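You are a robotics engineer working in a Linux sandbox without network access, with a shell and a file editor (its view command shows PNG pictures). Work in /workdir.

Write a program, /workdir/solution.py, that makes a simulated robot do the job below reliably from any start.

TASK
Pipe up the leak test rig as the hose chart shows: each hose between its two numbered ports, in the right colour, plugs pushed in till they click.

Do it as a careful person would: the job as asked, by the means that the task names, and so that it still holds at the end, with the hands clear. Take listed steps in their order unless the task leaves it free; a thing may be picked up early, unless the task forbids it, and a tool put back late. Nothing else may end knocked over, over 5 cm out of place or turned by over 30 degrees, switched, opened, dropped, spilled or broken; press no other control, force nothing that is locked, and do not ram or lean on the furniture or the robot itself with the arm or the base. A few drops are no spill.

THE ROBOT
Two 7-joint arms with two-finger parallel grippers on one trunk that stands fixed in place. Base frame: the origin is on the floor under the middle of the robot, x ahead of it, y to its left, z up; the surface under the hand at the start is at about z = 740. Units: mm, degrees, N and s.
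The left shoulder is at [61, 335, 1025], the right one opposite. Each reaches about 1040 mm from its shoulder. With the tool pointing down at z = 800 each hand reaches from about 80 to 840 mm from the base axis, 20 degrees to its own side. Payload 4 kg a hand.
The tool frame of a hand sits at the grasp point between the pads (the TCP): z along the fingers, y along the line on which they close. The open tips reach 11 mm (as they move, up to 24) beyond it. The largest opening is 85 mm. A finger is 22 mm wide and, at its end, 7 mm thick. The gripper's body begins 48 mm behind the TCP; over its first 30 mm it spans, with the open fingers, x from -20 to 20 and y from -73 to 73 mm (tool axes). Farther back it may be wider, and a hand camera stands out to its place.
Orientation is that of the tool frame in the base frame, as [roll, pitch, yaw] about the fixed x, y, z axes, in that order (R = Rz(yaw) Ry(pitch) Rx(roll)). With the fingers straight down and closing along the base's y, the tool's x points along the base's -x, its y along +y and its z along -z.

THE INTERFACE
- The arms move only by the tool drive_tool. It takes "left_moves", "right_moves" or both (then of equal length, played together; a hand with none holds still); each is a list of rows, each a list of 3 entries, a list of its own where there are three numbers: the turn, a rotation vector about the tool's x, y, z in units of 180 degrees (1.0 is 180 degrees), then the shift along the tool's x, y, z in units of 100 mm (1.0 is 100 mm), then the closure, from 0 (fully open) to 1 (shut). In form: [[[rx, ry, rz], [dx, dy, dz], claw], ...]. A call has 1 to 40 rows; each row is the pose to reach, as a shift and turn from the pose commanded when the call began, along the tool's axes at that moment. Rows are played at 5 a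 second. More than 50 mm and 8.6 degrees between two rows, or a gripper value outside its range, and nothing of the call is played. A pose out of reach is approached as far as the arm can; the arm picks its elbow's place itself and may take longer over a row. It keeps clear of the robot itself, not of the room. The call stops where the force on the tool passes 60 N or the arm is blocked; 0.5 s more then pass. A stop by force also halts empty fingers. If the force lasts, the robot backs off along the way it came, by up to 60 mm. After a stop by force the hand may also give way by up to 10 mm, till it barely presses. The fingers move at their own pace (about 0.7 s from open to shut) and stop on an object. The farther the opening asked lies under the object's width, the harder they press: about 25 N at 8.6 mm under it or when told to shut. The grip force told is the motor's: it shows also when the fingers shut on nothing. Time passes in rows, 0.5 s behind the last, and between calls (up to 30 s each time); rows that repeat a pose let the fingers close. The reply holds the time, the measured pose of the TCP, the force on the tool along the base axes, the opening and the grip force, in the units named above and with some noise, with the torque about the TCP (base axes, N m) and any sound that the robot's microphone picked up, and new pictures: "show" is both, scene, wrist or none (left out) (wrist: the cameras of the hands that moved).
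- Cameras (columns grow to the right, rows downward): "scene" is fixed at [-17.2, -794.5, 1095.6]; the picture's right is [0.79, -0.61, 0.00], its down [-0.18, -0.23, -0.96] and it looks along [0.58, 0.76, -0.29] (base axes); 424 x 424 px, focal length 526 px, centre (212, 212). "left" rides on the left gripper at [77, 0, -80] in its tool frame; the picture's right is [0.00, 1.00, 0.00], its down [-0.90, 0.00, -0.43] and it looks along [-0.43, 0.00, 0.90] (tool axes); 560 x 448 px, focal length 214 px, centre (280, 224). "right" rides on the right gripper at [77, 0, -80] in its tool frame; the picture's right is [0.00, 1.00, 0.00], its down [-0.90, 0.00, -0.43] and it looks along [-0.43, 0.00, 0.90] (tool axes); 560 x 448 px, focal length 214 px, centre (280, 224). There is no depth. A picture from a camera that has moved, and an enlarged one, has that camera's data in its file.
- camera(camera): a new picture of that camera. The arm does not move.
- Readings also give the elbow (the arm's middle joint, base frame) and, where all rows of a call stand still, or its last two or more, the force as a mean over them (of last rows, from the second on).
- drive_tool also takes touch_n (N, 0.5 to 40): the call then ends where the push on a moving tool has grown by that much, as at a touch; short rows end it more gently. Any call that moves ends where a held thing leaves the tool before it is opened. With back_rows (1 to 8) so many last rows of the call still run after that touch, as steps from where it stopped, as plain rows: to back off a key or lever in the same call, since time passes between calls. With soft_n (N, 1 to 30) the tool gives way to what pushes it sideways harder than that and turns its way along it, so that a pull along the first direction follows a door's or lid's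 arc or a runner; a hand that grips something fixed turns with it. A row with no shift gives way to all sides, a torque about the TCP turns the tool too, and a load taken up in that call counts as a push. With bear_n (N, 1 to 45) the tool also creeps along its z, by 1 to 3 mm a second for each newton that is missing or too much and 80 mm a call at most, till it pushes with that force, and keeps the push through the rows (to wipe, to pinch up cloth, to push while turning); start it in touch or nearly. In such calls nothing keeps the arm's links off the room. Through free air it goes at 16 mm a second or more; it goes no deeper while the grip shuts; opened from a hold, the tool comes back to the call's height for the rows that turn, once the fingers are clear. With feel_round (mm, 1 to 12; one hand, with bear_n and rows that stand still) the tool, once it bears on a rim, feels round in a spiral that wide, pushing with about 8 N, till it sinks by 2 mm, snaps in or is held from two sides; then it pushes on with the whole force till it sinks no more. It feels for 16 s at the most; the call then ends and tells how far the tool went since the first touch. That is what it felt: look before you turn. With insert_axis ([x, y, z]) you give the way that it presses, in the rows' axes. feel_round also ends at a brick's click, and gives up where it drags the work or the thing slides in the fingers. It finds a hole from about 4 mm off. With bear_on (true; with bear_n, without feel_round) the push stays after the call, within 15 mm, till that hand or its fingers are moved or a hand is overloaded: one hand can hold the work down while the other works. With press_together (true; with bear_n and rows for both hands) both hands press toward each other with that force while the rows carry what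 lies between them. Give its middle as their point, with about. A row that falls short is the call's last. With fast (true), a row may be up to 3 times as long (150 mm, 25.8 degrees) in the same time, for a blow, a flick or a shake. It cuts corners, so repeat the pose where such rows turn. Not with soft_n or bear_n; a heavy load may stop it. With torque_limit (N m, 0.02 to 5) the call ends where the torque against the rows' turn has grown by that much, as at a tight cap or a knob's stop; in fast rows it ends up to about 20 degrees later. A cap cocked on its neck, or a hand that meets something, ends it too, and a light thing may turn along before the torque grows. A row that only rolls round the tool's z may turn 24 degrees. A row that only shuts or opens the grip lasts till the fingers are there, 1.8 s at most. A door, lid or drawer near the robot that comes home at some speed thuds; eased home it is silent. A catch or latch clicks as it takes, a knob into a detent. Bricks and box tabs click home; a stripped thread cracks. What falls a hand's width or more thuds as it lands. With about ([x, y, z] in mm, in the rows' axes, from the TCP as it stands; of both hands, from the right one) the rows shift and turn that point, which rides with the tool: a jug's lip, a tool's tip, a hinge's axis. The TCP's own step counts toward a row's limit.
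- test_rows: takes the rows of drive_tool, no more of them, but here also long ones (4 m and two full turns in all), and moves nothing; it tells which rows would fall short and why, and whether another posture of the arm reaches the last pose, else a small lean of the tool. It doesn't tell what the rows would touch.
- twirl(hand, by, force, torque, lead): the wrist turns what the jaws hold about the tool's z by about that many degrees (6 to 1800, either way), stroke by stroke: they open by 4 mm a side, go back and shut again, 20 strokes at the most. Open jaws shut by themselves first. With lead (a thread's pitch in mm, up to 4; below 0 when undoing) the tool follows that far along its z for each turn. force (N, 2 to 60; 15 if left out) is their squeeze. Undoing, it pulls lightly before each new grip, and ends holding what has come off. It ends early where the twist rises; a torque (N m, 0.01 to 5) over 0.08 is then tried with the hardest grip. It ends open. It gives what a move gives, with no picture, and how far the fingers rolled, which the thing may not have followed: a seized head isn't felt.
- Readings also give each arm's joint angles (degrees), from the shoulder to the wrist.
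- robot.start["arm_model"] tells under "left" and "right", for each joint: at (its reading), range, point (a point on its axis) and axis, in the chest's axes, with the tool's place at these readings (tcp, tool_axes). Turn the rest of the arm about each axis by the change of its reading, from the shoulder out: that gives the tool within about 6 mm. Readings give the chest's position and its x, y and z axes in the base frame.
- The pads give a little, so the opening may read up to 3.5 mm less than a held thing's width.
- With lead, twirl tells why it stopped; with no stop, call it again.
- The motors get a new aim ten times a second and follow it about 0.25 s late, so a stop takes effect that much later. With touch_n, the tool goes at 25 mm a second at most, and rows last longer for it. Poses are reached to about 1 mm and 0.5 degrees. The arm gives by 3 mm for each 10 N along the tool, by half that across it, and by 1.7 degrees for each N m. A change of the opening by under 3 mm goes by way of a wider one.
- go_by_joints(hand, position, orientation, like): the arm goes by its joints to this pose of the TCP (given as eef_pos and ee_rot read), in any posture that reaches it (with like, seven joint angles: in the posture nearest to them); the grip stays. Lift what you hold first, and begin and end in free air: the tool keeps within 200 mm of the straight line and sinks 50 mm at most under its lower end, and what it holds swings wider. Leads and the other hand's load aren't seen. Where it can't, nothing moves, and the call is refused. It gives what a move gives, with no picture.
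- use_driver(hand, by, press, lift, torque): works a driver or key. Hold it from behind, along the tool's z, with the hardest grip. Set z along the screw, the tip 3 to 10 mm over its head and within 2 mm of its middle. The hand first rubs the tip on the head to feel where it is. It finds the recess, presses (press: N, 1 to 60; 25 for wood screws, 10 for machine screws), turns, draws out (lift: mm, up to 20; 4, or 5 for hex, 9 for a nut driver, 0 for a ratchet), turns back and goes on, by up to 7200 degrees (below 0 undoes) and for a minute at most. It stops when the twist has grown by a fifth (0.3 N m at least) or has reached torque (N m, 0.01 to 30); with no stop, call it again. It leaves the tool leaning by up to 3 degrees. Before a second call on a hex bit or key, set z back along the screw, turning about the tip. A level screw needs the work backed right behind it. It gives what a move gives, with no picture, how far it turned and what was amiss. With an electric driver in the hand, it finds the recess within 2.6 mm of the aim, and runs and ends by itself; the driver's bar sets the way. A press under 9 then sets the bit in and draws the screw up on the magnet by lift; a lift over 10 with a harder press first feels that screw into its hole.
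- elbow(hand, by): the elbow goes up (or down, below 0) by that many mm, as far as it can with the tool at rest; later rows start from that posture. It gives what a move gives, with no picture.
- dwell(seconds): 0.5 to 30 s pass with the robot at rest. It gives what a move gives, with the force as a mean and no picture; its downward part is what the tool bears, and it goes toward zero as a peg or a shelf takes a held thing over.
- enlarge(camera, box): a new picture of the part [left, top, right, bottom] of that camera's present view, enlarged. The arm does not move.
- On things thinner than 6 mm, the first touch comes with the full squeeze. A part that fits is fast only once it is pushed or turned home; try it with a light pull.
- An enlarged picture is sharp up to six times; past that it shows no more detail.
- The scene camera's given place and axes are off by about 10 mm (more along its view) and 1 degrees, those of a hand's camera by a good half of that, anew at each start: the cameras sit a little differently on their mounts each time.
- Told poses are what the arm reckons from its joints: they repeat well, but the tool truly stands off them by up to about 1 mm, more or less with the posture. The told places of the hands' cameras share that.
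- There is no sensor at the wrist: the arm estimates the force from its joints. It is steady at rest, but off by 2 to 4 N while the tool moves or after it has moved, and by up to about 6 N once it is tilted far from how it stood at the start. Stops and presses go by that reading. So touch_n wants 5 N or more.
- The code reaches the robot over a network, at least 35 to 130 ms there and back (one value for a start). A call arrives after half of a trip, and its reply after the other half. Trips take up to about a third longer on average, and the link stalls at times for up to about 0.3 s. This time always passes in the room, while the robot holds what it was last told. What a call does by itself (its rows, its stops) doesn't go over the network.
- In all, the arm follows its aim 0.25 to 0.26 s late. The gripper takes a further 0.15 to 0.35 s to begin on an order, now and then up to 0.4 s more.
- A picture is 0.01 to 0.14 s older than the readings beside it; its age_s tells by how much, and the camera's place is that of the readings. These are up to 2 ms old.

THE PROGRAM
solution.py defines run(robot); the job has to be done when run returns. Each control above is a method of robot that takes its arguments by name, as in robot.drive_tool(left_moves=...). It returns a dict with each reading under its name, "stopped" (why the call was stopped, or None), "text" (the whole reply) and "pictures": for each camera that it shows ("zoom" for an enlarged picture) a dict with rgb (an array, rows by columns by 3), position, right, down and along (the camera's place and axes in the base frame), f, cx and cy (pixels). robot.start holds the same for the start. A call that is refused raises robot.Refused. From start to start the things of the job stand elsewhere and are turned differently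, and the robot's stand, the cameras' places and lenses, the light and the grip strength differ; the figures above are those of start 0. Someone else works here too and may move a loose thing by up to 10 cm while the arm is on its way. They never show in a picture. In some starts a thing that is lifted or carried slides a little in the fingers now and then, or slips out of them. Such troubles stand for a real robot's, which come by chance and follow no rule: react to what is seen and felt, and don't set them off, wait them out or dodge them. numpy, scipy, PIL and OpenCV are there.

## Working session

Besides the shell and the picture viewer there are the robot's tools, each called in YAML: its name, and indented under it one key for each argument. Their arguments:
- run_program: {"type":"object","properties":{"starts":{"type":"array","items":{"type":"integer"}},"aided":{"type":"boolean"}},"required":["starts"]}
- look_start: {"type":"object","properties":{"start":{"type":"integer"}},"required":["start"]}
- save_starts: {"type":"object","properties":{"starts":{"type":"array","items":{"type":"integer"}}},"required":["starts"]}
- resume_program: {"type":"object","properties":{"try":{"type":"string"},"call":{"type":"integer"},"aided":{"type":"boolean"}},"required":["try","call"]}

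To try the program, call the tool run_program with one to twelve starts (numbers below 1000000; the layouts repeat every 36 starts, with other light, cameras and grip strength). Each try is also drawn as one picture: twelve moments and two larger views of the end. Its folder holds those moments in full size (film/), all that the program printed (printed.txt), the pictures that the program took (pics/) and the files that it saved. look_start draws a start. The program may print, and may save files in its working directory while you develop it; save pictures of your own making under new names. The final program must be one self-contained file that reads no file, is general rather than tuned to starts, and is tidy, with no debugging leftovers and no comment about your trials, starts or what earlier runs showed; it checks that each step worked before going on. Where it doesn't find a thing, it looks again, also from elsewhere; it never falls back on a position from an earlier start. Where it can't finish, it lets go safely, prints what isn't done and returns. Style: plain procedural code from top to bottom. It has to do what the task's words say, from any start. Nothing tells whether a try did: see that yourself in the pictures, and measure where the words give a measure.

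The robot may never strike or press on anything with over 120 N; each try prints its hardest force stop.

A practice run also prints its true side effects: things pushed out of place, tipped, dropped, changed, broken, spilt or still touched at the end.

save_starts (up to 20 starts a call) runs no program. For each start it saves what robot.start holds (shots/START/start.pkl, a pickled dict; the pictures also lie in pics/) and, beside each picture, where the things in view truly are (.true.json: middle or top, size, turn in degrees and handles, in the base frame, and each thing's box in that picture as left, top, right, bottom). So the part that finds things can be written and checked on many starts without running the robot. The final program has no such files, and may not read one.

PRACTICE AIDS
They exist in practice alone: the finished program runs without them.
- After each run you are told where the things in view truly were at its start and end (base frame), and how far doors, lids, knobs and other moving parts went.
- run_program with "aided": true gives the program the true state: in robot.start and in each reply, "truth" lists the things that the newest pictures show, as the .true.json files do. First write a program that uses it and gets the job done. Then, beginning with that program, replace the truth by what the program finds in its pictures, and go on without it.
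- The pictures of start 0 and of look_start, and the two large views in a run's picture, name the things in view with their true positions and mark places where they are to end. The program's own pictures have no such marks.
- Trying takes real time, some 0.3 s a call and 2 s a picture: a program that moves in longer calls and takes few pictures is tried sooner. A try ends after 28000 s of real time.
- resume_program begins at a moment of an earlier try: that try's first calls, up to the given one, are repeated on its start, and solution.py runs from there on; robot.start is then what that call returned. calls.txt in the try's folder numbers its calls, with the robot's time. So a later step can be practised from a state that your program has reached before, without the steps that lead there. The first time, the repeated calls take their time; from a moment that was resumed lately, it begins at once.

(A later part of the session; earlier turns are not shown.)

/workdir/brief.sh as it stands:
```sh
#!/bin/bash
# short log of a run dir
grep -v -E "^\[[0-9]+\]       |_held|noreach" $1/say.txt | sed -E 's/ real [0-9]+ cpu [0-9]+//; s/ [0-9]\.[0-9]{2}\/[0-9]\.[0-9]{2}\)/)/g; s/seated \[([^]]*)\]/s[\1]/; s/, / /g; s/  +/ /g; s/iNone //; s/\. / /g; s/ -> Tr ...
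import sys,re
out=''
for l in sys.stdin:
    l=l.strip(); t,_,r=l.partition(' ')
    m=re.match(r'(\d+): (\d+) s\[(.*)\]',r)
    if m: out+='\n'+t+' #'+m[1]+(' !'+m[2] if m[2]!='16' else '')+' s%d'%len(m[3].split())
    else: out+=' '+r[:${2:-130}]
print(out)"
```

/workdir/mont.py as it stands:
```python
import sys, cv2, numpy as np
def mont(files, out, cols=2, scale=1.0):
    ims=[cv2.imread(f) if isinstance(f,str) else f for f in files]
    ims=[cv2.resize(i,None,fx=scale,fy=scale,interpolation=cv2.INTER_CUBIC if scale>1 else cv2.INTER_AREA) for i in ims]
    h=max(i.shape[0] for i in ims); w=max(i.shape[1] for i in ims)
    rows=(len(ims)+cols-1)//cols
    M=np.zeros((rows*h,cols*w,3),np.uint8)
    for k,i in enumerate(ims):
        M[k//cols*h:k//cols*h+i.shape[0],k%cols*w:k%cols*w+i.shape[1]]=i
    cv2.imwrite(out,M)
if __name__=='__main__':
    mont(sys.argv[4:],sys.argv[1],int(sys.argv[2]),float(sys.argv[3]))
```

```bash
cd /workdir && for s in 32 14 8 19; do echo "=== $s"; ./brief.sh runs/012_start$s 110; done
```

```text
=== 32

[37] #001 s0 PARK b(104,223,9 y-10 p1) b(96,268,9 y-11 p2) l [279 277 2.] i34 y79 t30 o20 r5.8 p0.8 w4.8 to [420 288 40.]
[76] #002 s0 PLUG_IN y(91,379,8 y-18 p0) -> 1 -> plug_in False PARK y(105,335,9 y-18 p1) y(91,379,8 y-18 p0) l [271 415 2.] i34 y73 t30 o20 r6.7 p1.5 w4.8 to [382 388 36.]
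[118] #003 s0 PLUG_IN y(212,437,8 y13 p-4) -> 1 l [215 436 8.] y10 t16 o26 r19.9 p3.2 w13.9 push S 0.4 F-1
[161] #005 s1 PLUG_IN y(67,217,12 y-35 p4) -> 3 l [ 69 219 12.] y-35 t19 o26 r20.0 p0.0 w14.5 push S -0.2 F-1
[198] #007 s2 PLUG_IN y(132,168,9 y-21 p1) -> 2 l [135 170 9.] y-21 t16 o26 r10.7 p0.0 w13.9 push S -0.5 F-3
[241] #009 s3 PLUG_IN y(112,147,9 y-58 p1) -> 4 short {'left': ([260.0 580.0 240.0] [0.9 -241.3 -0.2] 0.6 [-0.1 0.5 1.0]) 'right': ([260.0 -170.0 240.0] [0.3  short {'left': ([260.0 580.0 240.0] [1.2 -233.4 -0.3] 1.6 [0.3 0.4 -0.1])} ['left hand out of reach approached r [113 150 9.] y-58 t16 o26 r19.8 p0.0 w14.5 push S -1.9 F-5
[291] #011 s4 PARK r(110,-74,8 y-15 p0) r(98,-30,8 y-15 p0) r [280 -4 5.] i34 y73 t30 o20 r5.0 p0.7 w5.3 to [420 -26 36.]
[334] #012 s4 PLUG_IN b(74,76,8 y-3 p2) -> 5 l [77 76 8.] y-3 t17 o26 r10.3 p0.0 w13.9 push S -0.1 F-2
[372] #014 s5 PLUG_IN b(131,-4,10 y-68 p1) -> 9 r [133 -1 9.] y-68 t16 o26 r19.8 p0.0 w14.5 push S -1.0 F-2
[408] #016 s6 PLUG_IN b(238,312,10 y1 p1) -> 6 r [241 312 10.] y1 t26 o26 r17.6 p1.0 w13.9 push x 2.4 F-5 push x 2.4 F-5 push x 2.7 F-4 push x 2.8 F-4 push x 3.1 F-6 push x 2.2 F-5
[486] #023 s6 PLUG_IN b(86,110,11 y1 p-6) -> 6 l [ 89 110 11.] y3 t15 o26 r3.8 p3.2 w13.9 push S -0.9 F-2
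[524] #025 s7 PLUG_IN b(117,-28,9 y-48 p1) -> 8 r [119 -26 9.] y-44 t20 o26 r3.3 p3.5 w14.5 push S -11.3 F-14 nostop short {'right': ([28.0 21.0 175.0] [4.7 -1.3 -2.2] 1.0 [-2.3 0.0 0.7])} []
[560] #027 s8 PLUG_IN b(162,-114,9 y-3 p-0) -> 7 r [ 165 -114 9.] y-3 t15 o26 r10.7 p0.0 w13.9 push S -1.3 F-5
[602] #029 s9 PLUG_IN b(137,-93,9 y-68 p1) -> 10 r [138 -90 9.] y-68 t16 o26 r19.9 p0.0 w14.8 push S -0.7 F-4
[642] #031 s10 PLUG_IN r(101,-219,8 y10 p1) -> 11 r [ 104 -219 8.] y10 t16 o26 r10.5 p0.0 w13.9 push S -0.6 F-4
[683] #033 s11 PLUG_IN r(124,-257,9 y-64 p-2) -> 14 r [ 125 -254 9.] y-64 t13 o26 r20.0 p0.0 w14.5 push S -0.7 F-3
[721] #035 s12 PLUG_IN r(123,-320,10 y0 p2) -> 12 r [ 126 -320 10.] y0 t17 o26 r11.5 p0.0 w13.9 push S -0.7 F-5
[762] #037 s13 PLUG_IN r(99,-279,9 y-40 p2) -> 15 r [ 101 -277 9.] y-40 t17 o26 r4.2 p0.0 w14.5 push S -0.3 F-4
[801] #039 s14 PLUG_IN r(235,-11,8 y-1 p0) -> 13 r [238 -11 8.] y-1 t15 o26 r13.6 p0.0 w13.9 push S -0.7 F-6
[842] #041 s15 PLUG_IN r(111,-338,9 y-54 p0) -> 16 r [ 113 -335 9.] y-54 t15 o26 r19.7 p0.0 w14.5 push S -0.6 F-3
[879] #043 s16
=== 14

[36] #001 s0 PARK b(123,269,9 y13 p1) b(118,232,11 y19 p-1) l [295 207 4.] i34 y98 t30 o20 r4.3 p0.8 w5.1 to [420 257 38.]
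[76] #002 s0 PLUG_IN y(58,393,9 y-19 p-1) -> 1 -> plug_in False PARK y(58,393,9 y-19 p-1) y(74,350,9 y-20 p0) l [237 436 5.] i34 y70 t30 o20 r5.3 p1.5 w5.1 to [384 407 33.]
[115] #003 s0 PLUG_IN y(210,421,9 y-1 p-2) -> 1 l [213 422 9.] y-1 t13 o26 r10.9 p0.0 w14.0 push S -0.4 F-2
[157] #006 s1 PLUG_IN y(114,198,10 y-58 p1) -> 3 l [115 201 10.] y-58 t16 o26 r9.9 p0.0 w14.4 push S 1.4 F-1
[196] #008 s2 PLUG_IN y(100,140,10 y-34 p-0) -> 2 -> plug_in False PARK y(92,163,12 y-5 p7) y(100,140,10 y-34 p-0) l [267 205 6.] i32 y89 t30 o20 r3.2 p2.7 w5.1 to [413 422 34.]
[238] #009 s2 PLUG_IN y(247,366,15 y-27 p-4) -> 2 -> plug_in False PARK y(247,366,15 y-27 p-4) y(247,388,13 y2 p6) short {'left': ([417.0 427.0 25.0] [2.0 3.1 6.1] 0.3 [-0.4 -0.4 0.6])} ["left hand out of reach approached as  l [418 424 5.] i34 y65 t30 o20 r6.0 p1.5 -> False 19.5 CARRY FAILED 19.5 ["left hand out of reach approached as far as the arm can: row 10 (row 10: the arm would mee
[266] #010 s2 PLUG_IN y(247,367,14 y-27 p-2) -> 2 -> plug_in False PARK y(247,367,14 y-27 p-2) y(247,389,13 y2 p5) l [410 438 5.] i31 y32 t30 o20 r8.0 p2.3 w4.7 to [385 402 31.]
[304] #011 s2 PLUG_IN y(248,505,8 y31 p9) -> 2 -> plug_in False PARK y(248,505,8 y31 p9) y(225,465,8 y32 p2) l [388 414 -3.] i28 y48 t30 o20 r4.8 p2.4 w4.3 to [414 432 33.]
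[342] #012 !15 s2
[359] #013 !15 s2
[376] #014 !15 s2
[392] #015 !15 s2
[408] #016 !15 s2
[426] #017 !15 s2
[442] #018 !15 s2
[458] #019 !15 s2
[474] #020 !15 s2
[491] #021 !15 s2
[506] #022 !15 s2
[522] #023 !15 s2
[536] #024 !15 s2
=== 8

[39] #001 s0 PARK b(110,332,11 y7 p1) b(108,251,9 y-8 p1) l [290 291 8.] i34 y93 t30 o20 r3.7 p0.5 w5.3 to [420 403 34.]
[77] #002 !15 s0 PLUG_IN y(77,383,10 y22 p2) -> 1 l [ 80 382 10.] y22 t17 o26 r20.0 p0.0 w13.9 push S 1.4 F-0
[116] #004 !15 s1
[131] #005 !15 s1
[146] #006 !15 s1 PLUG_IN y(58,231,10 y-30 p4) -> 3 l [ 61 232 10.] y-30 t19 o26 r19.9 p0.0 w14.5 push S 2.0 F-0
[181] #008 !15 s2
[196] #009 !15 s2
[213] #010 !15 s2 PLUG_IN y(124,167,8 y-7 p-0) -> 2 l [127 167 8.] y-7 t15 o26 r10.6 p0.0 w13.9 push S 1.0 F-2
[255] #012 !15 s3
[271] #013 !15 s3
[288] #014 !15 s3 PLUG_IN y(58,187,9 y-29 p2) -> 4 l [ 61 188 9.] y-29 t17 o26 r11.1 p0.0 w14.5 push S 1.7 F0
[329] #016 !15 s4
[345] #017 !15 s4
[362] #018 !15 s4 PARK r(42,-105,9 y-3 p1) r(35,-61,8 y-4 p1) l [220 -66 5.] i34 y81 t30 o20 r5.8 p0.9 w5.3 to [420 -17 36.]
[402] #019 !15 s4 PLUG_IN b(100,63,9 y-15 p1) -> 5 l [103 64 9.] y-15 t16 o26 r10.8 p0.0 w13.9 push S 0.6 F-1
[441] #021 !15 s5
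[456] #022 !15 s5
[474] #023 !15 s5 PLUG_IN b(130,-5,10 y-68 p1) -> 9 r [131 -3 10.] y-68 t16 o26 r20.0 p0.0 w14.5 push S -0.2 F-1
[518] #025 !15 s6
[536] #026 !15 s6
[554] #027 !15 s6 PLUG_IN b(160,-177,10 y-17 p1) -> 6 -> plug_in False PARK b(160,-177,10 y-17 p1) b(174,-199,12 y-46 p-5) r [ 322 -102 6.] i35 y69 t30 o20 r3.6 p1.0 w5.3 to [ 420 -113 35.]
[593] #028 !15 s6 PLUG_IN b(232,-112,9 y-9 p1) -> 6 l [ 235 -112 9.] y-9 t16 o26 r19.2 p0.0 w13.9 push S 0.4 F0
[634] #030 !15 s7
[649] #031 !15 s7
[666] #032 !15 s7 PLUG_IN b(59,8,10 y-30 p1) -> 8 short {'left': ([72.0 22.0 34.0] [0.4 0.5 1.7] 0.1 [-1.1 1.4 1.3])} ['stopped in row 1 (left hand): the held t l [69 14 10.] y-33 t20 o20 r3.8 p5.7 -> False 0.0 CARRY FAILED 0.0 ['stopped in row 1 (left hand): the held thing left the tool; the commanded pose is now the m
[697] #033 !15 s7 PLUG_IN b(62,-2,9 y-34 p1) -> 8 -> plug_in False LAY_OPEN b(62,-2,9 y-34 p1) l [186 78 12.] i24 y-34 t20 o20 r1.5 p9.4 w5.3 to [216 50 35.]
[729] #034 !15 s7 PLUG_IN b(45,52,9 y-12 p2) -> 8 l [47 53 9.] y-12 t17 o26 r14.6 p0.0 w13.9 push S 0.1 F-0
[763] #036 !15 s8
[778] #037 !15 s8
[795] #038 !15 s8
[812] #039 !15 s8
[829] #040 !15 s8
[844] #041 !15 s8
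[859] #042 !15 s8
[875] #043 !15 s8
[891] #044 !15 s8
[908] #045 !15 s8
[925] #046 !15 s8
[942] #047 !15 s8
[958] #048 !15 s8
[973] #049 !15 s8
[987] #050 !15 s8
[1004] #051 !15 s8
[1019] #052 !15 s8
=== 19

[40] #001 s0 PARK b(89,272,8 y9 p2) b(86,251,9 y18 p1) l [263 214 9.] i35 y111 t30 o20 r4.5 p4.3 w4.9 to [420 298 34.]
[78] #002 s0 PARK y(134,129,10 y-87 p-2) y(200,132,9 y-94 p-2) l [182 307 2.] i38 y46 t30 o20 r6.3 p4.2 w5.2 to [420 193 39.]
[116] #003 s0 PLUG_IN y(156,379,8 y-10 p1) -> 1 l [159 379 8.] y-10 t16 o26 r10.4 p0.0 w14.0 push S 0.1 F-2
[157] #005 s1 PLUG_IN y(58,225,9 y-31 p1) -> 3 l [ 60 226 9.] y-31 t16 o26 r19.9 p0.0 w14.3 push S 1.5 F-1
[192] #007 s2 PARK y(227,158,8 y-14 p2) y(289,69,8 y-42 p1) l [407 210 -6.] i34 y54 t30 o20 r5.4 p0.9 w4.5 to [420 393 34.]
[231] #008 s2 PARK b(51,85,8 y-3 p2) b(52,167,7 y11 p4) l [231 116 3.] i34 y84 t30 o20 r5.2 p0.7 w5.2 to [420 123 38.]
[266] #009 s2 PLUG_IN y(238,430,8 y6 p2) -> 2 l [241 430 8.] y6 t17 o26 r19.9 p0.0 w14.0 push S 0.5 F-2
[310] #011 s3 PLUG_IN y(78,169,8 y-39 p1) -> 4 l [ 81 171 8.] y-39 t16 o26 r19.2 p0.0 w14.3 push S 1.9 F-1
[345] #013 s4 PARK r(77,-3,8 y3 p2) r(78,44,7 y1 p0) l [259 17 2.] i34 y91 t30 o20 r6.5 p0.7 w5.2 to [420 23 39.]
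[382] #014 s4 PLUG_IN b(237,327,8 y0 p1) -> 5 l [240 327 8.] y0 t16 o26 r19.7 p0.0 w14.0 push S 0.5 F-5
[425] #016 s5 PLUG_IN b(132,-8,9 y-68 p-0) -> 9 r [133 -6 9.] y-68 t15 o26 r19.9 p0.0 w14.0 push S -0.4 F-6
[469] #018 s6 PLUG_IN b(238,150,8 y3 p2) -> 6 l [241 149 8.] y3 t17 o26 r19.7 p0.0 w14.0 push S 1.3 F-1
[508] #020 s7 PLUG_IN b(68,3,9 y-36 p4) -> 8 -> plug_in False LAY_OPEN b(68,3,9 y-36 p4) l [142 57 6.] i13 y-31 t0 o14 r2.3 p5.5 w4.5 to [159 60 34.] heard ['heard: thud']
[540] #021 s7 PLUG_IN b(164,-52,10 y-65 p-4) -> 8 l [165 -50 10.] y-65 t11 o26 r14.1 p0.0 w14.0 push S 1.3 F-2
[580] #023 s8 PLUG_IN b(89,-134,8 y-26 p3) -> 7 l [ 92 -133 8.] y-26 t18 o26 r10.3 p0.0 w14.0 push S 0.6 F-3
[623] #025 s9 PLUG_IN b(116,-76,9 y-60 p0) -> 10 r [118 -74 9.] y-60 t15 o26 r20.0 p0.0 w14.3 push S -0.1 F-1
[660] #027 s10 PLUG_IN r(107,-233,8 y1 p1) -> 11 r [ 110 -233 8.] y1 t16 o26 r10.2 p0.0 w14.0 push S -0.2 F-2
[702] #029 s11 PLUG_IN r(140,-267,9 y-71 p0) -> 14 r [ 141 -264 9.] y-71 t15 o26 r20.0 p0.0 w14.3 push S 1.0 F-1
[743] #031 s12 PLUG_IN r(237,48,8 y-1 p0) -> 12 r [240 48 8.] y-1 t15 o26 r9.1 p0.0 w14.0 push S 0.6 F-1
[787] #033 s13 PLUG_IN r(107,-287,8 y-46 p2) -> 15 r [ 106 -288 8.] y-46 t17 o26 r12.1 p0.7 w14.3 push S 0.0 F-1
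[826] #035 s14 PLUG_IN r(121,-358,9 y-11 p-0) -> 13 r [ 124 -358 9.] y-11 t15 o26 r12.3 p0.0 w14.0 push S 0.0 F-2
[870] #037 s15 PLUG_IN r(137,-356,7 y-69 p3) -> 16 r [ 138 -354 7.] y-69 t18 o26 r19.9 p0.8 w14.7 push S 0.2 F-1
[908] #039 s16
```

```bash
cd /workdir && sed -n 1,60p runs/012_start14/say.txt | cut -c1-260 | grep -v "^\[[0-9]*\]       [br]" | head -70
```

```text
[36] 001_scene plugs 16 seated [] real 95 cpu 10
[36]       y(59,393,9 y-21 p0 1.24/0.73) y(74,350,9 y-21 p1 1.23/0.68) c9 m58
[36]       y(108,124,9 y-9 p-0 1.26/0.64) y(101,165,10 y-12 p0 1.29/0.59) c20 m58
[36] PARK b(123,269,9 y13 p1 1.36/0.86) b(118,232,11 y19 p-1 1.35/0.72)
[44]    noreach left yaw -82 left hand would fall short: row 8, 9, 10, 11, 12 (row 8: joint 6, 7 at its end (1 is at the shoulder); short by 54.0 mm and 0.0 degrees; another postu
[53]   grip left [295. 207.   4.] i34 yaw 98 tilt 30 open 20 room 4.3 price 0.8 -> True 5.1
[59]   to [420. 257.  38.]
[76] 002_scene plugs 16 seated [] real 182 cpu 16
[76]       y(92,164,12 y-5 p10 1.21/0.68) y(100,141,10 y-34 p-0 1.24/0.59) c12 m48
[76] PLUG_IN y(58,393,9 y-19 p-1 1.17/0.78) -> 1
[84]    noreach left yaw -19 left hand would fall short: row 2, 3, 4, 5, 6, 7, 8, 9, 10, 11, 12, 18, 19, 21 (row 2: joint 3, 7 at its end (1 is at the shoulder); short by 73.0 mm 
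[84]    noreach left yaw -19 left hand would fall short: row 2, 3, 4, 5, 6, 7, 8, 9, 10, 11, 21 (row 2: joint 3, 7 at its end (1 is at the shoulder); short by 73.0 mm and 7.0 degr
[84]    noreach left yaw -22 left hand would fall short: row 1, 2, 3, 4, 5, 6, 7, 8, 9, 10, 11, 12, 17, 18, 19, 20, 21 (row 1: joint 3, 7 at its end (1 is at the shoulder); short 
[84]    noreach left yaw -17 left hand would fall short: row 3, 4, 7, 8, 9, 10, 11, 12, 21 (row 3: joint 3, 7 at its end (1 is at the shoulder); short by 46.0 mm and 4.0 degrees; 
[84]    noreach left yaw -19 left hand would fall short: row 2, 3, 4, 5, 6, 7, 8, 9, 10 (row 2: joint 3, 7 at its end (1 is at the shoulder); short by 73.0 mm and 9.0 degrees; ano
[84]    noreach left yaw -24 left hand would fall short: row 1, 2, 3, 4, 5, 6, 7, 8, 9, 10, 11, 12, 17, 18 (row 1: joint 3, 7 at its end (1 is at the shoulder); short by 12.0 mm a
[84]    noreach left yaw -15 left hand would fall short: row 3 (row 3: joint 3, 7 at its end (1 is at the shoulder); short by 27.0 mm and 3.0 degrees; another posture of the arm r
[84]    noreach left yaw -26 left hand would fall short: row 1, 2, 3, 4, 5, 6, 7, 8, 9, 10 (row 1: joint 7 at its end (1 is at the shoulder); short by 18.0 mm and 2.0 degrees; ano
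[84]    noreach left yaw -13 left hand would fall short: row 3 (row 3: joint 4 at its end (1 is at the shoulder); short by 28.0 mm and 4.0 degrees; another posture of the arm reac
[84]   -> plug_in False
[84] PARK y(58,393,9 y-19 p-1 1.17/0.78) y(74,350,9 y-20 p0 1.19/0.75)
[84]    noreach left yaw 70 left hand would fall short: row 15, 16, 17, 18, 19, 20, 21 (row 15: joint 4 at its end (1 is at the shoulder); short by 19.0 mm and 0.0 degrees; no cl
[84]    noreach left yaw -110 left hand would fall short: row 2, 3, 4, 5, 6, 7, 8, 9, 10, 11, 12, 13, 14, 15, 16, 17, 18, 19, 20, 21, 22 (row 2: joint 3, 7 at its end (1 is at the 
[84]    noreach left yaw 87 left hand would fall short: row 4, 5, 6, 7, 8, 17, 18, 19, 20, 21, 22, 23 (row 4: joint 1, 7 at its end (1 is at the shoulder); short by 11.0 mm and 3
[84]    noreach left yaw 100 left hand would fall short: row 5, 6, 7, 8, 17, 18, 19, 20, 21, 22, 23 (row 5: joint 1, 7 at its end (1 is at the shoulder); short by 57.0 mm and 17.0
[84]    noreach left yaw 70 left hand would fall short: row 20, 21 (row 20: the arm would meet the robot's body; short by 0.0 mm and 5.0 degrees; no clear posture reaches the las
[84]    noreach left yaw 70 left hand would fall short: row 16, 17, 19, 20, 21 (row 16: joint 4 at its end (1 is at the shoulder); short by 51.0 mm and 0.0 degrees; no clear post
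[84]    noreach left yaw -110 left hand would fall short: row 2, 3, 4, 5, 6, 7, 8, 9, 10, 11, 12, 13, 14, 15, 16, 17, 18, 19, 20, 21, 22 (row 2: joint 3, 7 at its end (1 is at the 
[84]    noreach left yaw -110 left hand would fall short: row 2, 3, 4, 5, 6, 7, 8, 9, 10, 11, 12, 13, 14, 15, 16, 17, 18, 19, 20, 21, 22 (row 2: joint 3, 7 at its end (1 is at the 
[84]    noreach left yaw 87 left hand would fall short: row 4, 5, 6, 7, 8, 17, 18, 19, 20, 22, 23 (row 4: joint 1, 7 at its end (1 is at the shoulder); short by 11.0 mm and 3.0 d
[84]    noreach left yaw 87 left hand would fall short: row 4, 5, 6, 7, 8, 17, 18, 19, 20, 21, 22, 23 (row 4: joint 1, 7 at its end (1 is at the shoulder); short by 11.0 mm and 3
[94]   grip left [237. 436.   5.] i34 yaw 70 tilt 30 open 20 room 5.3 price 1.5 -> True 5.1
[100]   to [384. 407.  33.]
[115] 003_scene plugs 16 seated [] real 280 cpu 22
[115]       y(216,375,9 y-2 p-1 1.44/0.70) y(210,421,9 y-1 p-2 1.42/0.64) c12 m54
[115] PLUG_IN y(210,421,9 y-1 p-2 1.42/0.64) -> 1
[128]   grip left [213. 422.   9.] iNone yaw -1 tilt 13 open 26 room 10.9 price 0.0 -> True 14.0
[136]   004_held shift [-0.5  0.7 -0.5] turn [0.2 8.3] sup 0.85 w 14.0
[138]   005_held shift [ 0.4 -0.6  0.2] turn [0.1 0.1] sup 0.88 w 14.0
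[142]   push S -0.4 F-2 
[157] 006_scene plugs 16 seated [1] real 376 cpu 28
[157]       y#1(out2.8 1.06/0.90) y(114,198,10 y-58 p1 1.22/0.67) c12 m62
[157] PLUG_IN y(114,198,10 y-58 p1 1.22/0.67) -> 3
[172]   grip left [115. 201.  10.] iNone yaw -58 tilt 16 open 26 room 9.9 price 0.0 -> True 14.4
[176]   007_held shift [-1.2  0.8 -0.5] turn [0.7 0.8] sup 0.88 w 14.0
[180]   push S 1.4 F-1 
[196] 008_scene plugs 16 seated [1, 3] real 460 cpu 33
[196]       y#1(out0.8 0.95/0.94) y#3(out0.8 1.41/0.95) c15 m77
[196] PLUG_IN y(100,140,10 y-34 p-0 1.27/0.59) -> 2
[196]   -> plug_in False
[196] PARK y(92,163,12 y-5 p7 1.23/0.68) y(100,140,10 y-34 p-0 1.27/0.59)
[204]    noreach left yaw -73 left hand would fall short: row 4, 5, 11, 12, 13, 14, 15, 16, 17, 18, 19, 20, 21, 22 (row 4: joint 4, 7 at its end (1 is at the shoulder); short by 46
[204]    noreach left yaw -73 left hand would fall short: row 4, 5, 15, 16, 17, 18, 19, 20, 21 (row 4: joint 4, 7 at its end (1 is at the shoulder); short by 46.0 mm and 1.0 degree
```

```bash
cd /workdir && cat tv.py && python3 tv.py 3 012:14:8,9,11:300 012:14:12:300 012:8:1,2:300
```

```text
"""tv.py cols run/start:n:left[:half] ... -> v/m.png  top views with traces"""
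from offl import *
def topview(f,left,half=170,k=1.25,trace=True,back=(-15,430)):
    d=load(f); sc=d['scene']
    c=on_bench(200,left,0)
    vs=[v for v in d['views'] if camera_pose(v)[0][2]>1020] or d['views']
    v=min(vs,key=lambda v:np.linalg.norm((camera_pose(v)[0]-c)[:2]))
    b,l=np.mgrid[back[0]:back[1]:1/k,left+half:left-half:-1/k]
    im=sample(v['rgb'],project(v,on_bench(b[...,None],l[...,None],6)))
    im=np.clip(im[...,::-1]*125,0,255).astype('u1').copy()
    def px(p):
        q=meet_plane(v,project(v,p),(TABLE+6)*UP,UP); B,L,_=bench_place(q); return (int(16*k*(left+half-L)),int(16*k*(B-back[0])))
    if trace:
      for h in sc['hoses']:
        for a in h['points'][::2]:
            col=cv2.applyColorMap(np.uint8([[np.clip((a[2]-740)*5+90,0,255)]]),cv2.COLORMAP_JET)[0,0].tolist()
            cv2.circle(im,px(a),14,(255,255,255) if abs(a[2]-743)<5 else (0,0,0) if a[2]<740 else (0,255,0),-1,cv2.LINE_AA,4)
      for p in sc['plugs']:
        cv2.line(im,px(plug_points(p,-16)),px(plug_points(p,30)),(255,255,255),1,cv2.LINE_AA,4)
    cv2.putText(im,f.split('/')[1][4:]+' '+f.split('/')[2][:3],(3,im.shape[0]-6),0,0.5,(255,255,255),1)
    return im
if __name__=='__main__':
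    ims=[]
    for a in sys.argv[2:]:
        r,s,n,left,*rest=a.split(':')
        for m in n.split(','):
            ims.append(topview(f'runs/{int(r):03d}_start{s}/{int(m):03d}_scene.pkl',float(left),*map(float,rest)))
    mont(ims,'v/m.png',int(sys.argv[1]),1.0)
```

View /workdir/v/m.png

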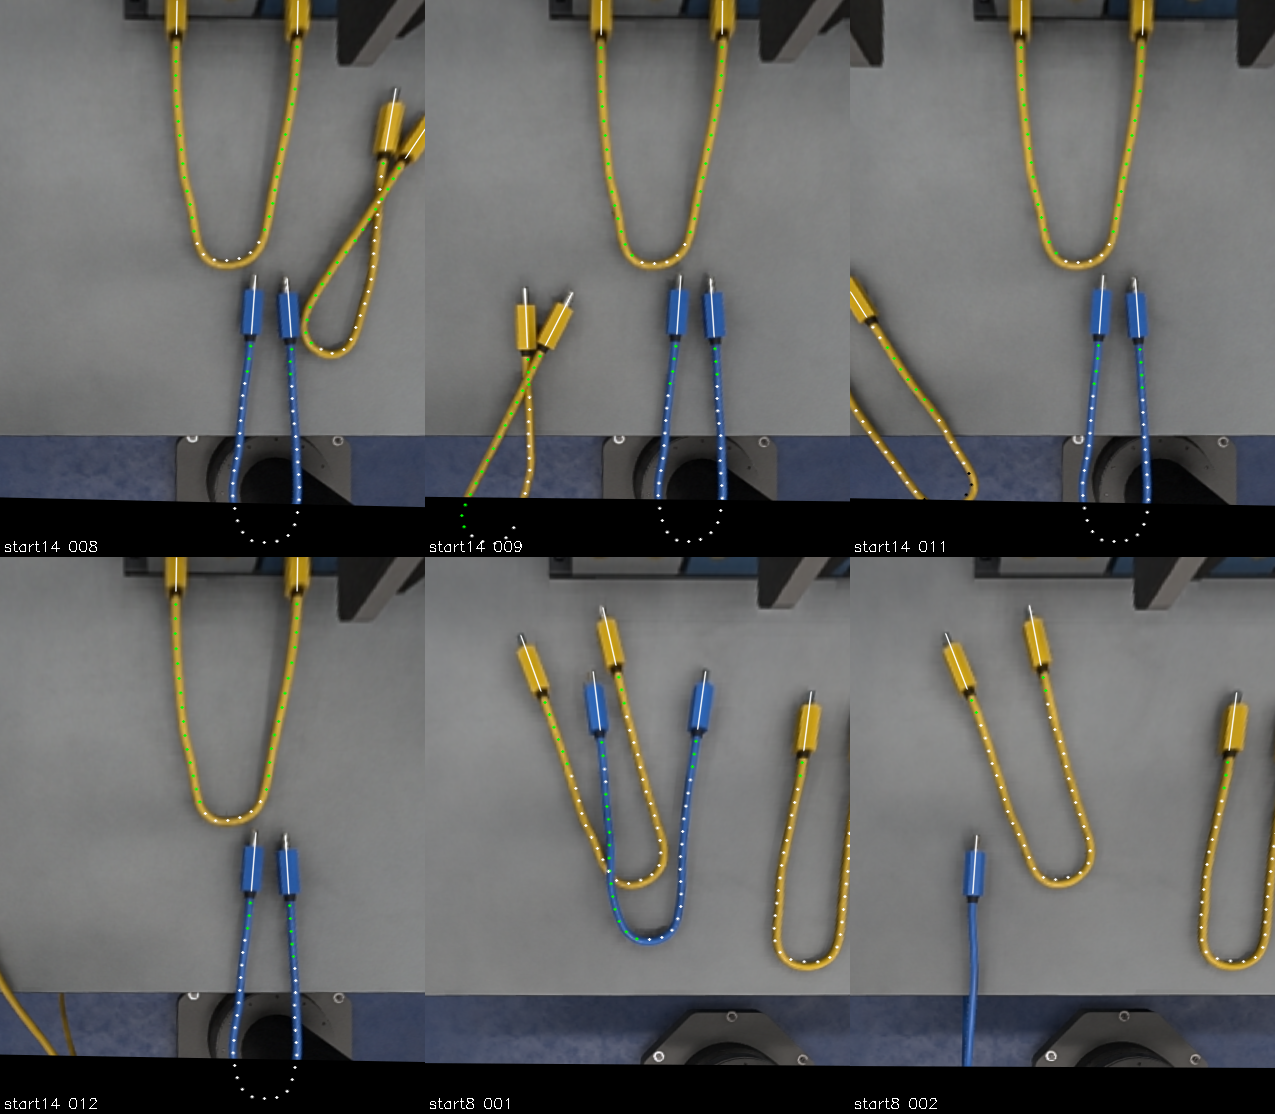

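```bash
cd /workdir && sed -n 1,75p runs/012_start8/calls.txt | cut -c1-150 | tail -45; grep -n "" runs/012_start8/say.txt | sed -n 1,20p | cut -c1-200; cat offl.py; cat src/54_hoses.py
```

```text
31 30.6 s camera
32 32.0 s drive_tool
33 32.1 s camera
34 32.1 s camera
35 33.5 s drive_tool
36 33.6 s camera
37 33.8 s camera
38 35.7 s drive_tool
39 35.8 s camera
40 36.1 s camera
41 37.5 s drive_tool
42 37.6 s camera
43 37.7 s camera
44 39.3 s drive_tool
45 39.4 s camera
46 39.5 s camera
47 46.2 s drive_tool
48 46.4 s test_rows
49 46.4 s test_rows
50 49.4 s drive_tool
51 50.8 s drive_tool
52 50.9 s camera
53 53.5 s drive_tool
54 54.9 s drive_tool
55 61.7 s drive_tool
56 62.9 s drive_tool
57 64.5 s drive_tool
58 67.5 s drive_tool
59 68.5 s drive_tool
60 68.5 s camera
61 68.6 s camera
62 70.2 s drive_tool
63 70.3 s camera
64 70.4 s camera
65 72.0 s drive_tool
66 72.1 s camera
67 72.2 s camera
68 74.1 s drive_tool
69 74.2 s camera
70 74.3 s camera
71 75.7 s drive_tool
72 75.8 s camera
73 75.9 s camera
74 77.3 s drive_tool
75 77.4 s camera
1:[39] 001_scene plugs 16 seated [] real 101 cpu 11
2:[39]       r(59,-365,10 y1 p3 1.38/0.87) r(60,-319,10 y1 p2 1.37/0.86) c8 m51
3:[39]       r(121,-244,9 y-26 p2 1.39/0.83) r(135,-278,9 y-22 p1 1.34/0.88) c10 m49
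4:[39]       r(42,-105,9 y-3 p2 1.34/0.87) r(35,-61,9 y-5 p1 1.29/0.79) c11 m49
5:[39]       b(110,332,11 y7 p1 1.32/0.85) b(108,251,9 y-8 p1 1.35/0.75) c11 m49
6:[39]       b(112,19,9 y-16 p1 1.28/0.81) b(99,63,9 y-16 p1 1.26/0.80) c13 m52
7:[39]       b(160,-177,10 y-17 p0 1.28/0.70) b(174,-199,13 y-46 p-4 1.22/0.67) c13 m49
8:[39]       y(79,383,10 y20 p2 1.26/0.84) y(59,322,11 y13 p1 1.20/0.83) c16 m48
9:[39]       y(125,168,10 y-6 p2 1.30/0.65) y(130,121,9 y-7 p-0 1.30/0.64) c11 m48
10:[39] PARK b(110,332,11 y7 p1 1.32/0.85) b(108,251,9 y-8 p1 1.35/0.75)
11:[46]    noreach left yaw -87 left hand would fall short: row 3, 4, 5, 6, 7, 8, 9, 10, 11, 12, 13, 14, 15, 16, 17, 18, 19, 20, 21 (row 3: joint 6, 7 at its end (1 is at the shoulde
12:[55]   grip left [290. 291.   8.] i34 yaw 93 tilt 30 open 20 room 3.7 price 0.5 -> True 5.3
13:[62]   to [420. 403.  34.]
14:[77] 002_scene plugs 15 seated [] real 187 cpu 16
15:[77] PLUG_IN y(77,383,10 y22 p2 1.19/0.77) -> 1
16:[90]   grip left [ 80. 382.  10.] iNone yaw 22 tilt 17 open 26 room 20.0 price 0.0 -> True 13.9
17:[97]   003_held shift [-0.   0.  -1.1] turn [ 0.3 -0. ] sup 0.88 w 13.9
18:[101]   push S 1.4 F-0 
19:[116] 004_scene plugs 15 seated [1] real 272 cpu 21
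20:[116]       y#1(out1.9 1.33/0.92) y(58,230,11 y-31 p1 1.29/0.81) c12 m60
import pickle,glob,time,json,sys,numpy as np
np.set_printoptions(linewidth=200,suppress=True,precision=2)
from mont import mont
for _f in sorted(glob.glob('/workdir/src/*.py')): exec(compile(open(_f).read(),_f,'exec'))
def load(path):
    d=pickle.load(open(path,'rb'))
    MOUNT.update(d['MOUNT']); RIG.update(d['RIG'])
    for v in d['views']:
        v['u8']=cv2.imdecode(v['png'],1); v['rgb']=v['u8'].astype('f4')
        if v['f']<300: v['grey']=bench_grey(v)
        v['rgb']=(v['rgb']/v['grey']).astype('f4')
    return d
def bgr(v): return v['u8'][...,::-1].copy()
def rot(im): return cv2.rotate(im,cv2.ROTATE_180)
S8=(2,4,8,14,19,21,24,26,29,32)
def crop_fit(v,p,half=30,size=200,up=UP,reach=1.5):
    c=project(v,p['middle']); place,cam=camera_pose(v); sc=v['f']/((p['middle']-place)@cam[:,2]); k=size/(2*half*sc)
    M=np.array([[-k,0,size/2+k*c[0]],[0,-k,size/2+k*c[1]]])
    im=cv2.warpAffine(bgr(v),M,(size,size),flags=cv2.INTER_CUBIC)
    ax=plug_axes(p['nose'],up); pts,_=outline_of(v,p,ax)
    for q in project(v,p['middle']+pts@ax.T): cv2.circle(im,tuple(((M@[*q,1])*16).astype(int)),16,(255,255,255),-1,cv2.LINE_AA,4)
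    for q in edge_sightings(v,p,ax,reach)[3]: cv2.circle(im,tuple(((M@[*q,1])*16).astype(int)),16,(0,255,0),-1,cv2.LINE_AA,4)
    return im
def draw_scene(plugs,hoses,V=None,k=1.6):
    W,H=int(1040*k),int(440*k)
    if V is None: im=np.zeros((H,W,3),'u1')
    else: im=cv2.resize(rot((np.stack([V[c][...,:8].max(2) for c in ('blue','yellow','red')],-1)*130).astype('u1')),(W,H))
    c0=grid_corner()
    def px(p): return (int(16*k*(1039-(p[1]-c0[1]))),int(16*k*(439-(p[0]-c0[0]))))
    for h in hoses:
        for a,b in zip(h['points'],h['points'][1:]):
            col=cv2.applyColorMap(np.uint8([[np.clip((a[2]-740)*4+70,0,255)]]),cv2.COLORMAP_JET)[0,0].tolist()
            cv2.line(im,px(a),px(b),col,1,cv2.LINE_AA,4)
        q=px(h['points'][len(h['points'])//2]); cv2.putText(im,f"{h['cost']:.0f}/{h['margin']:.0f}",(q[0]//16-20,q[1]//16+18),0,0.5,(255,255,255),1)
    for p in plugs:
        ax=plug_axes(p['nose']); pts=p['middle']+np.array([[-16,-7,0],[16,-7,0],[30,0,0],[16,7,0],[-16,7,0]])@ax.T
        cv2.polylines(im,[np.array([px(q) for q in pts])],True,(255,255,255),1,cv2.LINE_AA,4)
    return im
def held_view(f,size=420):
    d=load(f); v=d['views'][0]; place,axes=v['tool']
    out=[]
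    p=dict(d['after'],middle=place+axes@d['after']['middle'],nose=axes@d['after']['nose'])
    return d,v,p,crop_fit(v,p,32,size,np.cross(p['nose'],axes[:,1]),0.8)


# ---------------------------------------------------------------- hoses

STRIDE = 5.0    # between the points of a traced hose


def half_traces(own, plug):
    """Likely courses of the first half of a plug's hose: their points, last directions and costs."""
    bends = np.array([(a, b) for a in range(-24, 25, 8) for b in range(-24, 25, 8) if np.hypot(a, b) < 25
                      and (a == 0 or b == 0 or np.hypot(a, b) < 12 or abs(a) == abs(b))], float)
    stiffness = 0.12 * np.sum(bends ** 2, axis=1) / 100
    paths = plug_points(plug, np.array([[-BODY - CONE]]))
    ways, costs = -plug["nose"][None], np.zeros(1)
    for _ in range(round(HOSE_LENGTH / 2 / STRIDE)):
        side = unit(np.cross(ways, UP) + 1e-6)
        turned = unit(ways[:, None] + np.radians(bends) @ np.stack([side, np.cross(side, ways)], 1))
        ends = paths[:, -1:] + STRIDE * turned
        back, _, height = bench_place(ends - HOSE_RADIUS * UP)
        totals = (costs[:, None] + stiffness + 2 * (1 - own.take(voxel_of(ends)))
                  + np.abs(height) / 300 + 0.3 * ((height < -2) & (back < EDGE))).ravel()
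        turned, ends = turned.reshape(-1, 3), ends.reshape(-1, 3)
        order = np.argsort(totals)[:4000]
        states = np.rint(np.c_[ends[order] / [3, 3, 5], turned[order] * 3]) @ 509.0 ** np.arange(6)[::-1]
        kept = order[np.sort(np.unique(states, return_index=True)[1])[:700]]
        paths = np.concatenate([paths[kept // len(bends)], ends[kept, None]], 1)
        ways, costs = turned[kept], totals[kept]
    return paths, ways, costs


def join(first, second):
    """The best whole hose that two plugs' half traces make: its cost and its points."""
    gaps = second[0][None, :, -1] - first[0][:, None, -1]
    along = np.einsum("ijk,ik->ij", gaps, first[1])
    across = np.sum(gaps ** 2, axis=-1) - along ** 2
    misfit = across / 12 + along ** 2 / 50 + 12 * (1 + first[1] @ second[1].T)
    costs = first[2][:, None] + second[2] + np.minimum(misfit, 30)
    a, b = np.unravel_index(costs.argmin(), costs.shape)
    points = ndimage.gaussian_filter1d(np.r_[first[0][a], second[0][b, -2::-1]], 0.8, 0, mode="nearest")
    run = np.r_[0, np.cumsum(np.linalg.norm(np.diff(points, axis=0), axis=1))]
    even = np.linspace(0, run[-1], len(points))
    return costs[a, b], np.array([np.interp(even, run, values) for values in points.T]).T


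def pairings(items):
    """All ways to take the items in pairs; of an odd number, one is left over."""
    if len(items) < 2:
        yield []
        return
    if len(items) % 2:
        yield from pairings(items[1:])
    for other in items[1:]:
        for rest in pairings([item for item in items[1:] if item != other]):
            yield [(items[0], other)] + rest


def trace_hoses(own, plugs, surcharge):
    """Pair the plugs of one colour by following their hoses; surcharge(a, b) adds what else is known.

    Each hose has its plugs, its points, its cost, and the margin by which it beats other pairings."""
    own = own.copy()
    body = np.mgrid[-BODY:BODY:1.5, -6:6.1:1.5, -6:6.1:1.5].reshape(3, -1).T
    for plug in plugs:
        own.put(voxel_of(plug["middle"] + body @ plug_axes(plug["nose"]).T), 0.3)
    halves = [half_traces(own, plug) for plug in plugs]
    joined = {pair: join(halves[pair[0]], halves[pair[1]])
              for pair in itertools.combinations(range(len(plugs)), 2)}

    def cost_of(pairing):
        shared = sum(np.sum(cKDTree(joined[a][1]).query(joined[b][1])[0] < 3.5)
                     for a, b in itertools.combinations(pairing, 2))
        return 0.5 * shared + sum(joined[a, b][0] + surcharge(plugs[a], plugs[b]) for a, b in pairing)

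    ranked = sorted((cost_of(pairing), pairing) for pairing in pairings(list(range(len(plugs)))))
    return [{"colour": plugs[0]["colour"], "plugs": [plugs[k] for k in pair],
             "cost": joined[pair][0], "points": joined[pair][1],
             "margin": min([cost - ranked[0][0] for cost, pairing in ranked if pair not in pairing] + [99])}
            for pair in ranked[0][1]]
```

```bash
cd /workdir && cat src/50_survey.py src/52_plugs.py
```

```text
# ---------------------------------------------------------------- the space over the bench

CELL = np.array([2.0, 2.0, 3.0])     # size of a voxel
GRID = (240, 520, 46)                # voxels ahead, to the left and up


def grid_corner():
    return on_bench(476, -500, -33)


def voxel_of(points):
    """Index of each point's voxel in a flattened volume; points outside go to the empty rim."""
    cells = np.rint((points - grid_corner()) / CELL).astype(int)
    return np.ravel_multi_index(np.moveaxis(cells, -1, 0), GRID, mode="clip")


def place_of(voxels):
    return np.stack(np.unravel_index(voxels, GRID), -1) * CELL + grid_corner()


def votes(view):
    """Each pixel's vote for red, blue, yellow and black along its ray, and the votes' weights."""
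    rgb = view["rgb"]
    tints = np.stack([tint(rgb, colour) for colour in COLOURS], -1)
    strongest = np.clip(cv2.dilate(tints, np.ones((5, 5))), 0.4, 0.7)
    shown = np.clip((tints / strongest - 0.2) / 0.75, 0, 1)
    black = np.clip((0.9 - rgb.max(-1, keepdims=True)) / 0.4, 0, 1) * (1 - shown.max(-1, keepdims=True))
    shown = np.concatenate([shown, black], -1)
    weights = 1 - 0.8 * (shown.max(-1, keepdims=True) - shown)
    fingers = cv2.morphologyEx(black, cv2.MORPH_OPEN, np.ones((13, 13)))
    fingers[:250] = 0
    weights[cv2.dilate(fingers, np.ones((17, 17))) > 0.5] = 0
    return np.log(0.1 + 0.9 * shown) * weights, weights


def carve(views):
    """For red, blue, yellow and black: how well all views agree that it fills each voxel."""
    total, weight = np.zeros((2, GRID[2], GRID[0], GRID[1], 4), np.float32)
    for view in views:
        place, axes = camera_pose(view)
        lens = np.array([[view["f"], 0, view["centre"][0]], [0, view["f"], view["centre"][1]], [0, 0, 1]])
        images = votes(view)
        for layer in range(1, GRID[2] - 1):
            plane = np.c_[[0, CELL[1], 0], [CELL[0], 0, 0], grid_corner() + layer * CELL[2] * UP - place]
            for volume, image in zip((total, weight), images):
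                volume[layer] += cv2.warpPerspective(image, lens @ axes.T @ plane, (GRID[1], GRID[0]),
                                                     flags=cv2.INTER_LINEAR | cv2.WARP_INVERSE_MAP)
    agreed = np.exp(total / (weight + 1e-3)) * np.clip(weight - 0.8, 0, 1)
    agreed[:, [0, -1]] = agreed[:, :, [0, -1]] = 0
    return dict(zip(COLOURS + ("black",), np.ascontiguousarray(agreed.transpose(3, 1, 2, 0))))


# ---------------------------------------------------------------- plugs

def plug_axes(nose, up=UP):
    """Columns: along the nose, to the side, and up."""
    side = unit(np.cross(up, nose))
    return np.array([nose, side, np.cross(nose, side)]).T


def plug_points(plug, along):
    """Points of a plug's axis, so far ahead of its middle."""
    return plug["middle"] + np.multiply.outer(along, plug["nose"])


def outline_of(view, plug, axes):
    """Points on the edge of a plug's coloured body as the view has it, in the plug's own axes,
    and the outward normals there in the picture."""
    middle, angles = plug["middle"], np.radians(np.arange(0, 360, 60) + plug.get("roll", 0))
    corners = np.array([[end, CORNER * np.sin(a), CORNER * np.cos(a)] for end in (-BODY, BODY) for a in angles])
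    pixels = project(view, middle + corners @ axes.T)
    hull = cv2.convexHull(pixels.astype(np.float32), returnPoints=False).ravel()
    points, normals = [], []
    for a, b in zip(hull, np.roll(hull, -1)):
        if "roll" in plug:
            parts = np.array([0.9, 0.93, 0.96]) if a // 6 != b // 6 else np.linspace(0.15, 0.85, 7)
            parts = 1 - parts if a // 6 > b // 6 else parts
        else:
            parts = np.linspace(0.1, 0.9, 9) if a // 6 != b // 6 else np.array([0.3, 0.7])
        points += [corners[a] + part * (corners[b] - corners[a]) for part in parts]
        normals += [unit(pixels[b] - pixels[a] + 1e-6)[::-1] * [1, -1]] * len(parts)
    points, normals = np.array(points), np.array(normals)
    eye = (camera_pose(view)[0] - middle) @ axes
    across = unit(np.cross([1, 0, 0], eye))
    clear = (points[:, 0] > -BODY + 0.1) | (np.abs(points @ across) > 5.5) | (eye[0] > -BODY)
    points, normals = points[clear], normals[clear]
    if eye[0] < -BODY - 10:
        arc = np.radians([-50, -25, 0, 25, 50])[:, None]
        spokes = np.cos(arc) * np.cross(across, [1, 0, 0]) + np.sin(arc) * across
        base, inner = ([-BODY, 0, 0] + radius * spokes for radius in (4.9, 3.9))
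        ends = project(view, middle + np.array([base, inner - [0.5, 0, 0]]) @ axes.T)
        points, normals = np.r_[points, base], np.r_[normals, unit(ends[1] - ends[0])]
    return points, normals


def edge_sightings(view, plug, axes, reach):
    """Where the view shows the edges of a plug, within reach (mm) of where they are expected."""
    points, normals = outline_of(view, plug, axes)
    pixels = project(view, plug["middle"] + points @ axes.T)
    place, camera = camera_pose(view)
    scale = view["f"] / max((plug["middle"] - place) @ camera[:, 2], 1)
    core = sample(view["rgb"], project(view, plug_points(plug, np.arange(-12, 13, 3.0))))
    full = max(np.percentile(purity(core, plug["colour"]), 70), 0.22)
    offsets, seen = find_edges(view, pixels, normals, max(1.5, reach * scale),
                               lambda rgb: purity(rgb, plug["colour"]) / full * 1.2)
    return view, points[seen], normals[seen], (pixels + offsets[:, None] * normals)[seen], len(points)


def fit_plug(views, plug, reaches=(3.0, 1.5), up=UP, doubt=(4, 4, 4, 1, 12, 12)):
    """Fit a plug's body to its edges in the views. The doubt about the first guess is given along,
    across and up in mm, and for roll, pitch and yaw in degrees. 'support' is the share of edges that fit."""
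    first, frame = plug["middle"], plug_axes(plug["nose"], up)

    def pose(x):
        return first + frame @ x[:3], frame @ turn(x[3:])

    def misfit(x):
        middle, axes = pose(x)
        gaps = [np.sum((project(view, middle + points @ axes.T) - pixels) * normals, axis=1)
                / (0.25 + view["f"] / 4000) for view, points, normals, pixels, _ in sightings]
        return np.concatenate(gaps + [x / doubt])

    x = np.zeros(6)
    for reach in reaches:
        sightings = [edge_sightings(view, plug, pose(x)[1], reach) for view in views]
        fit = least_squares(misfit, x, loss="cauchy", f_scale=2.0, max_nfev=12)
        x = fit.x
        plug = dict(plug, middle=pose(x)[0], nose=pose(x)[1][:, 0])
    expected = sum(sighting[4] for sighting in sightings)
    return dict(plug, support=np.sum(np.abs(fit.fun[:-6]) < 2.5) / max(expected, 1))


def views_of(views, point):
    """The views that show a point clear of the picture's edge and of the fingers."""
    return [view for view in views if np.all(np.abs(project(view, point) - [280, 132]) < [265, 120])]


def plug_likeness(volumes, colour, voxels, nose):
    """How much the voxels look like the middle of a plug with its cone and the start of its hose."""
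    own, black = volumes[colour], volumes["black"]
    marks = [(own, 1 / 15, along, side) for along in (-13, -7, 0, 7, 13) for side in (-5, 0, 5)]
    marks += [(own, -0.4, -20, 0), (black, 0.2, -19, 0), (black, 0.2, -21, 0), (own, 0.15, -28, 0),
              (own, 0.15, -34, 0), (own, -0.15, 21, -3), (own, -0.15, 21, 3), (own, -0.1, -27, -8),
              (own, -0.1, -27, 8), (own, -0.1, 0, -11), (own, -0.1, 0, 11)]
    offsets = np.rint([[*mark[2:], 0] for mark in marks] @ plug_axes(nose).T / CELL) @ [GRID[1] * GRID[2], GRID[2], 1]
    return sum(weight * volume.take(voxels + int(offset), mode="clip")
               for (volume, weight, _, _), offset in zip(marks, offsets))


def plug_guesses(volumes, colour):
    """Poses at which the voxels look like a plug; the likeliest first."""
    voxels = np.flatnonzero(ndimage.uniform_filter(volumes[colour], (4, 4, 1)) > 0.72)
    back, _, height = bench_place(place_of(voxels))
    possible = (back > 10) & (height > 5) & (height < 62)
    voxels, height = voxels[possible], height[possible]
    best, noses = np.zeros(len(voxels)), np.zeros((len(voxels), 3))
    for yaw, pitch in itertools.product(range(0, 360, 10), (0, -14, 14, -28, 28, -42, -56)):
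        nose = level(yaw) * np.cos(np.radians(pitch)) + UP * np.sin(np.radians(pitch))
        score = plug_likeness(volumes, colour, voxels, nose) - abs(pitch) / 400 - height / 300
        noses[score > best] = nose
        best = np.maximum(best, score)
    order = np.argsort(-best)[:np.sum(best > 0.8)]
    return [{"colour": colour, "middle": middle, "nose": nose, "score": score}
            for middle, nose, score in zip(place_of(voxels[order]), noses[order], best[order])]


def overlap(plug, other):
    """Whether two plugs would take up the same room."""
    along = np.array([-20.0, -12, -4, 4, 12])
    gaps = plug_points(plug, along)[:, None] - plug_points(other, along)
    return np.sum(np.linalg.norm(gaps * [1, 1, 0.6], axis=-1).min(1) < 9) >= 2


def loose_plugs(views, volumes, colour, seated, count):
    """Up to count plugs of a colour that lie about."""
    found, guesses = [], plug_guesses(volumes, colour)
    for other in seated:
        guesses = [guess for guess in guesses if not overlap(guess, other)]
    for _ in range(count + 3):
        if guesses:
            found.append(fit_plug(views_of(views, guesses[0]["middle"]), guesses[0]))
            guesses = [guess for guess in guesses[1:] if not overlap(guess, guesses[0])]
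    plugs = []
    for plug in sorted(found, key=lambda plug: -plug["score"] - plug["support"]):
        if plug["score"] + plug["support"] > 1.55 and not any(overlap(plug, other) for other in plugs + seated):
            plugs.append(plug)
    return plugs[:count]


def plug_in_port(views, volumes, port):
    """The plug that sticks in a port, with how far it stands 'out' of its seat; or None."""
    middles = RIG["ports"][port] - np.multiply.outer(BODY + np.arange(0, NOSE, 2), RIG["ahead"])
    scores = np.array([plug_likeness(volumes, colour, voxel_of(middles), RIG["ahead"]) for colour in COLOURS])
    colour, place = np.unravel_index(scores.argmax(), scores.shape)
    if scores.max() < 0.8:
        return None
    plug = {"colour": COLOURS[colour], "middle": middles[place], "nose": RIG["ahead"], "score": scores.max()}
    plug = fit_plug(views_of(views, plug["middle"]), plug, doubt=(4, 0.2, 0.15, 5, 1, 1))
    out = bench_place(plug["middle"])[0] - BODY
    return dict(plug, port=port, out=out) if plug["score"] + plug["support"] > 1.3 else None
```

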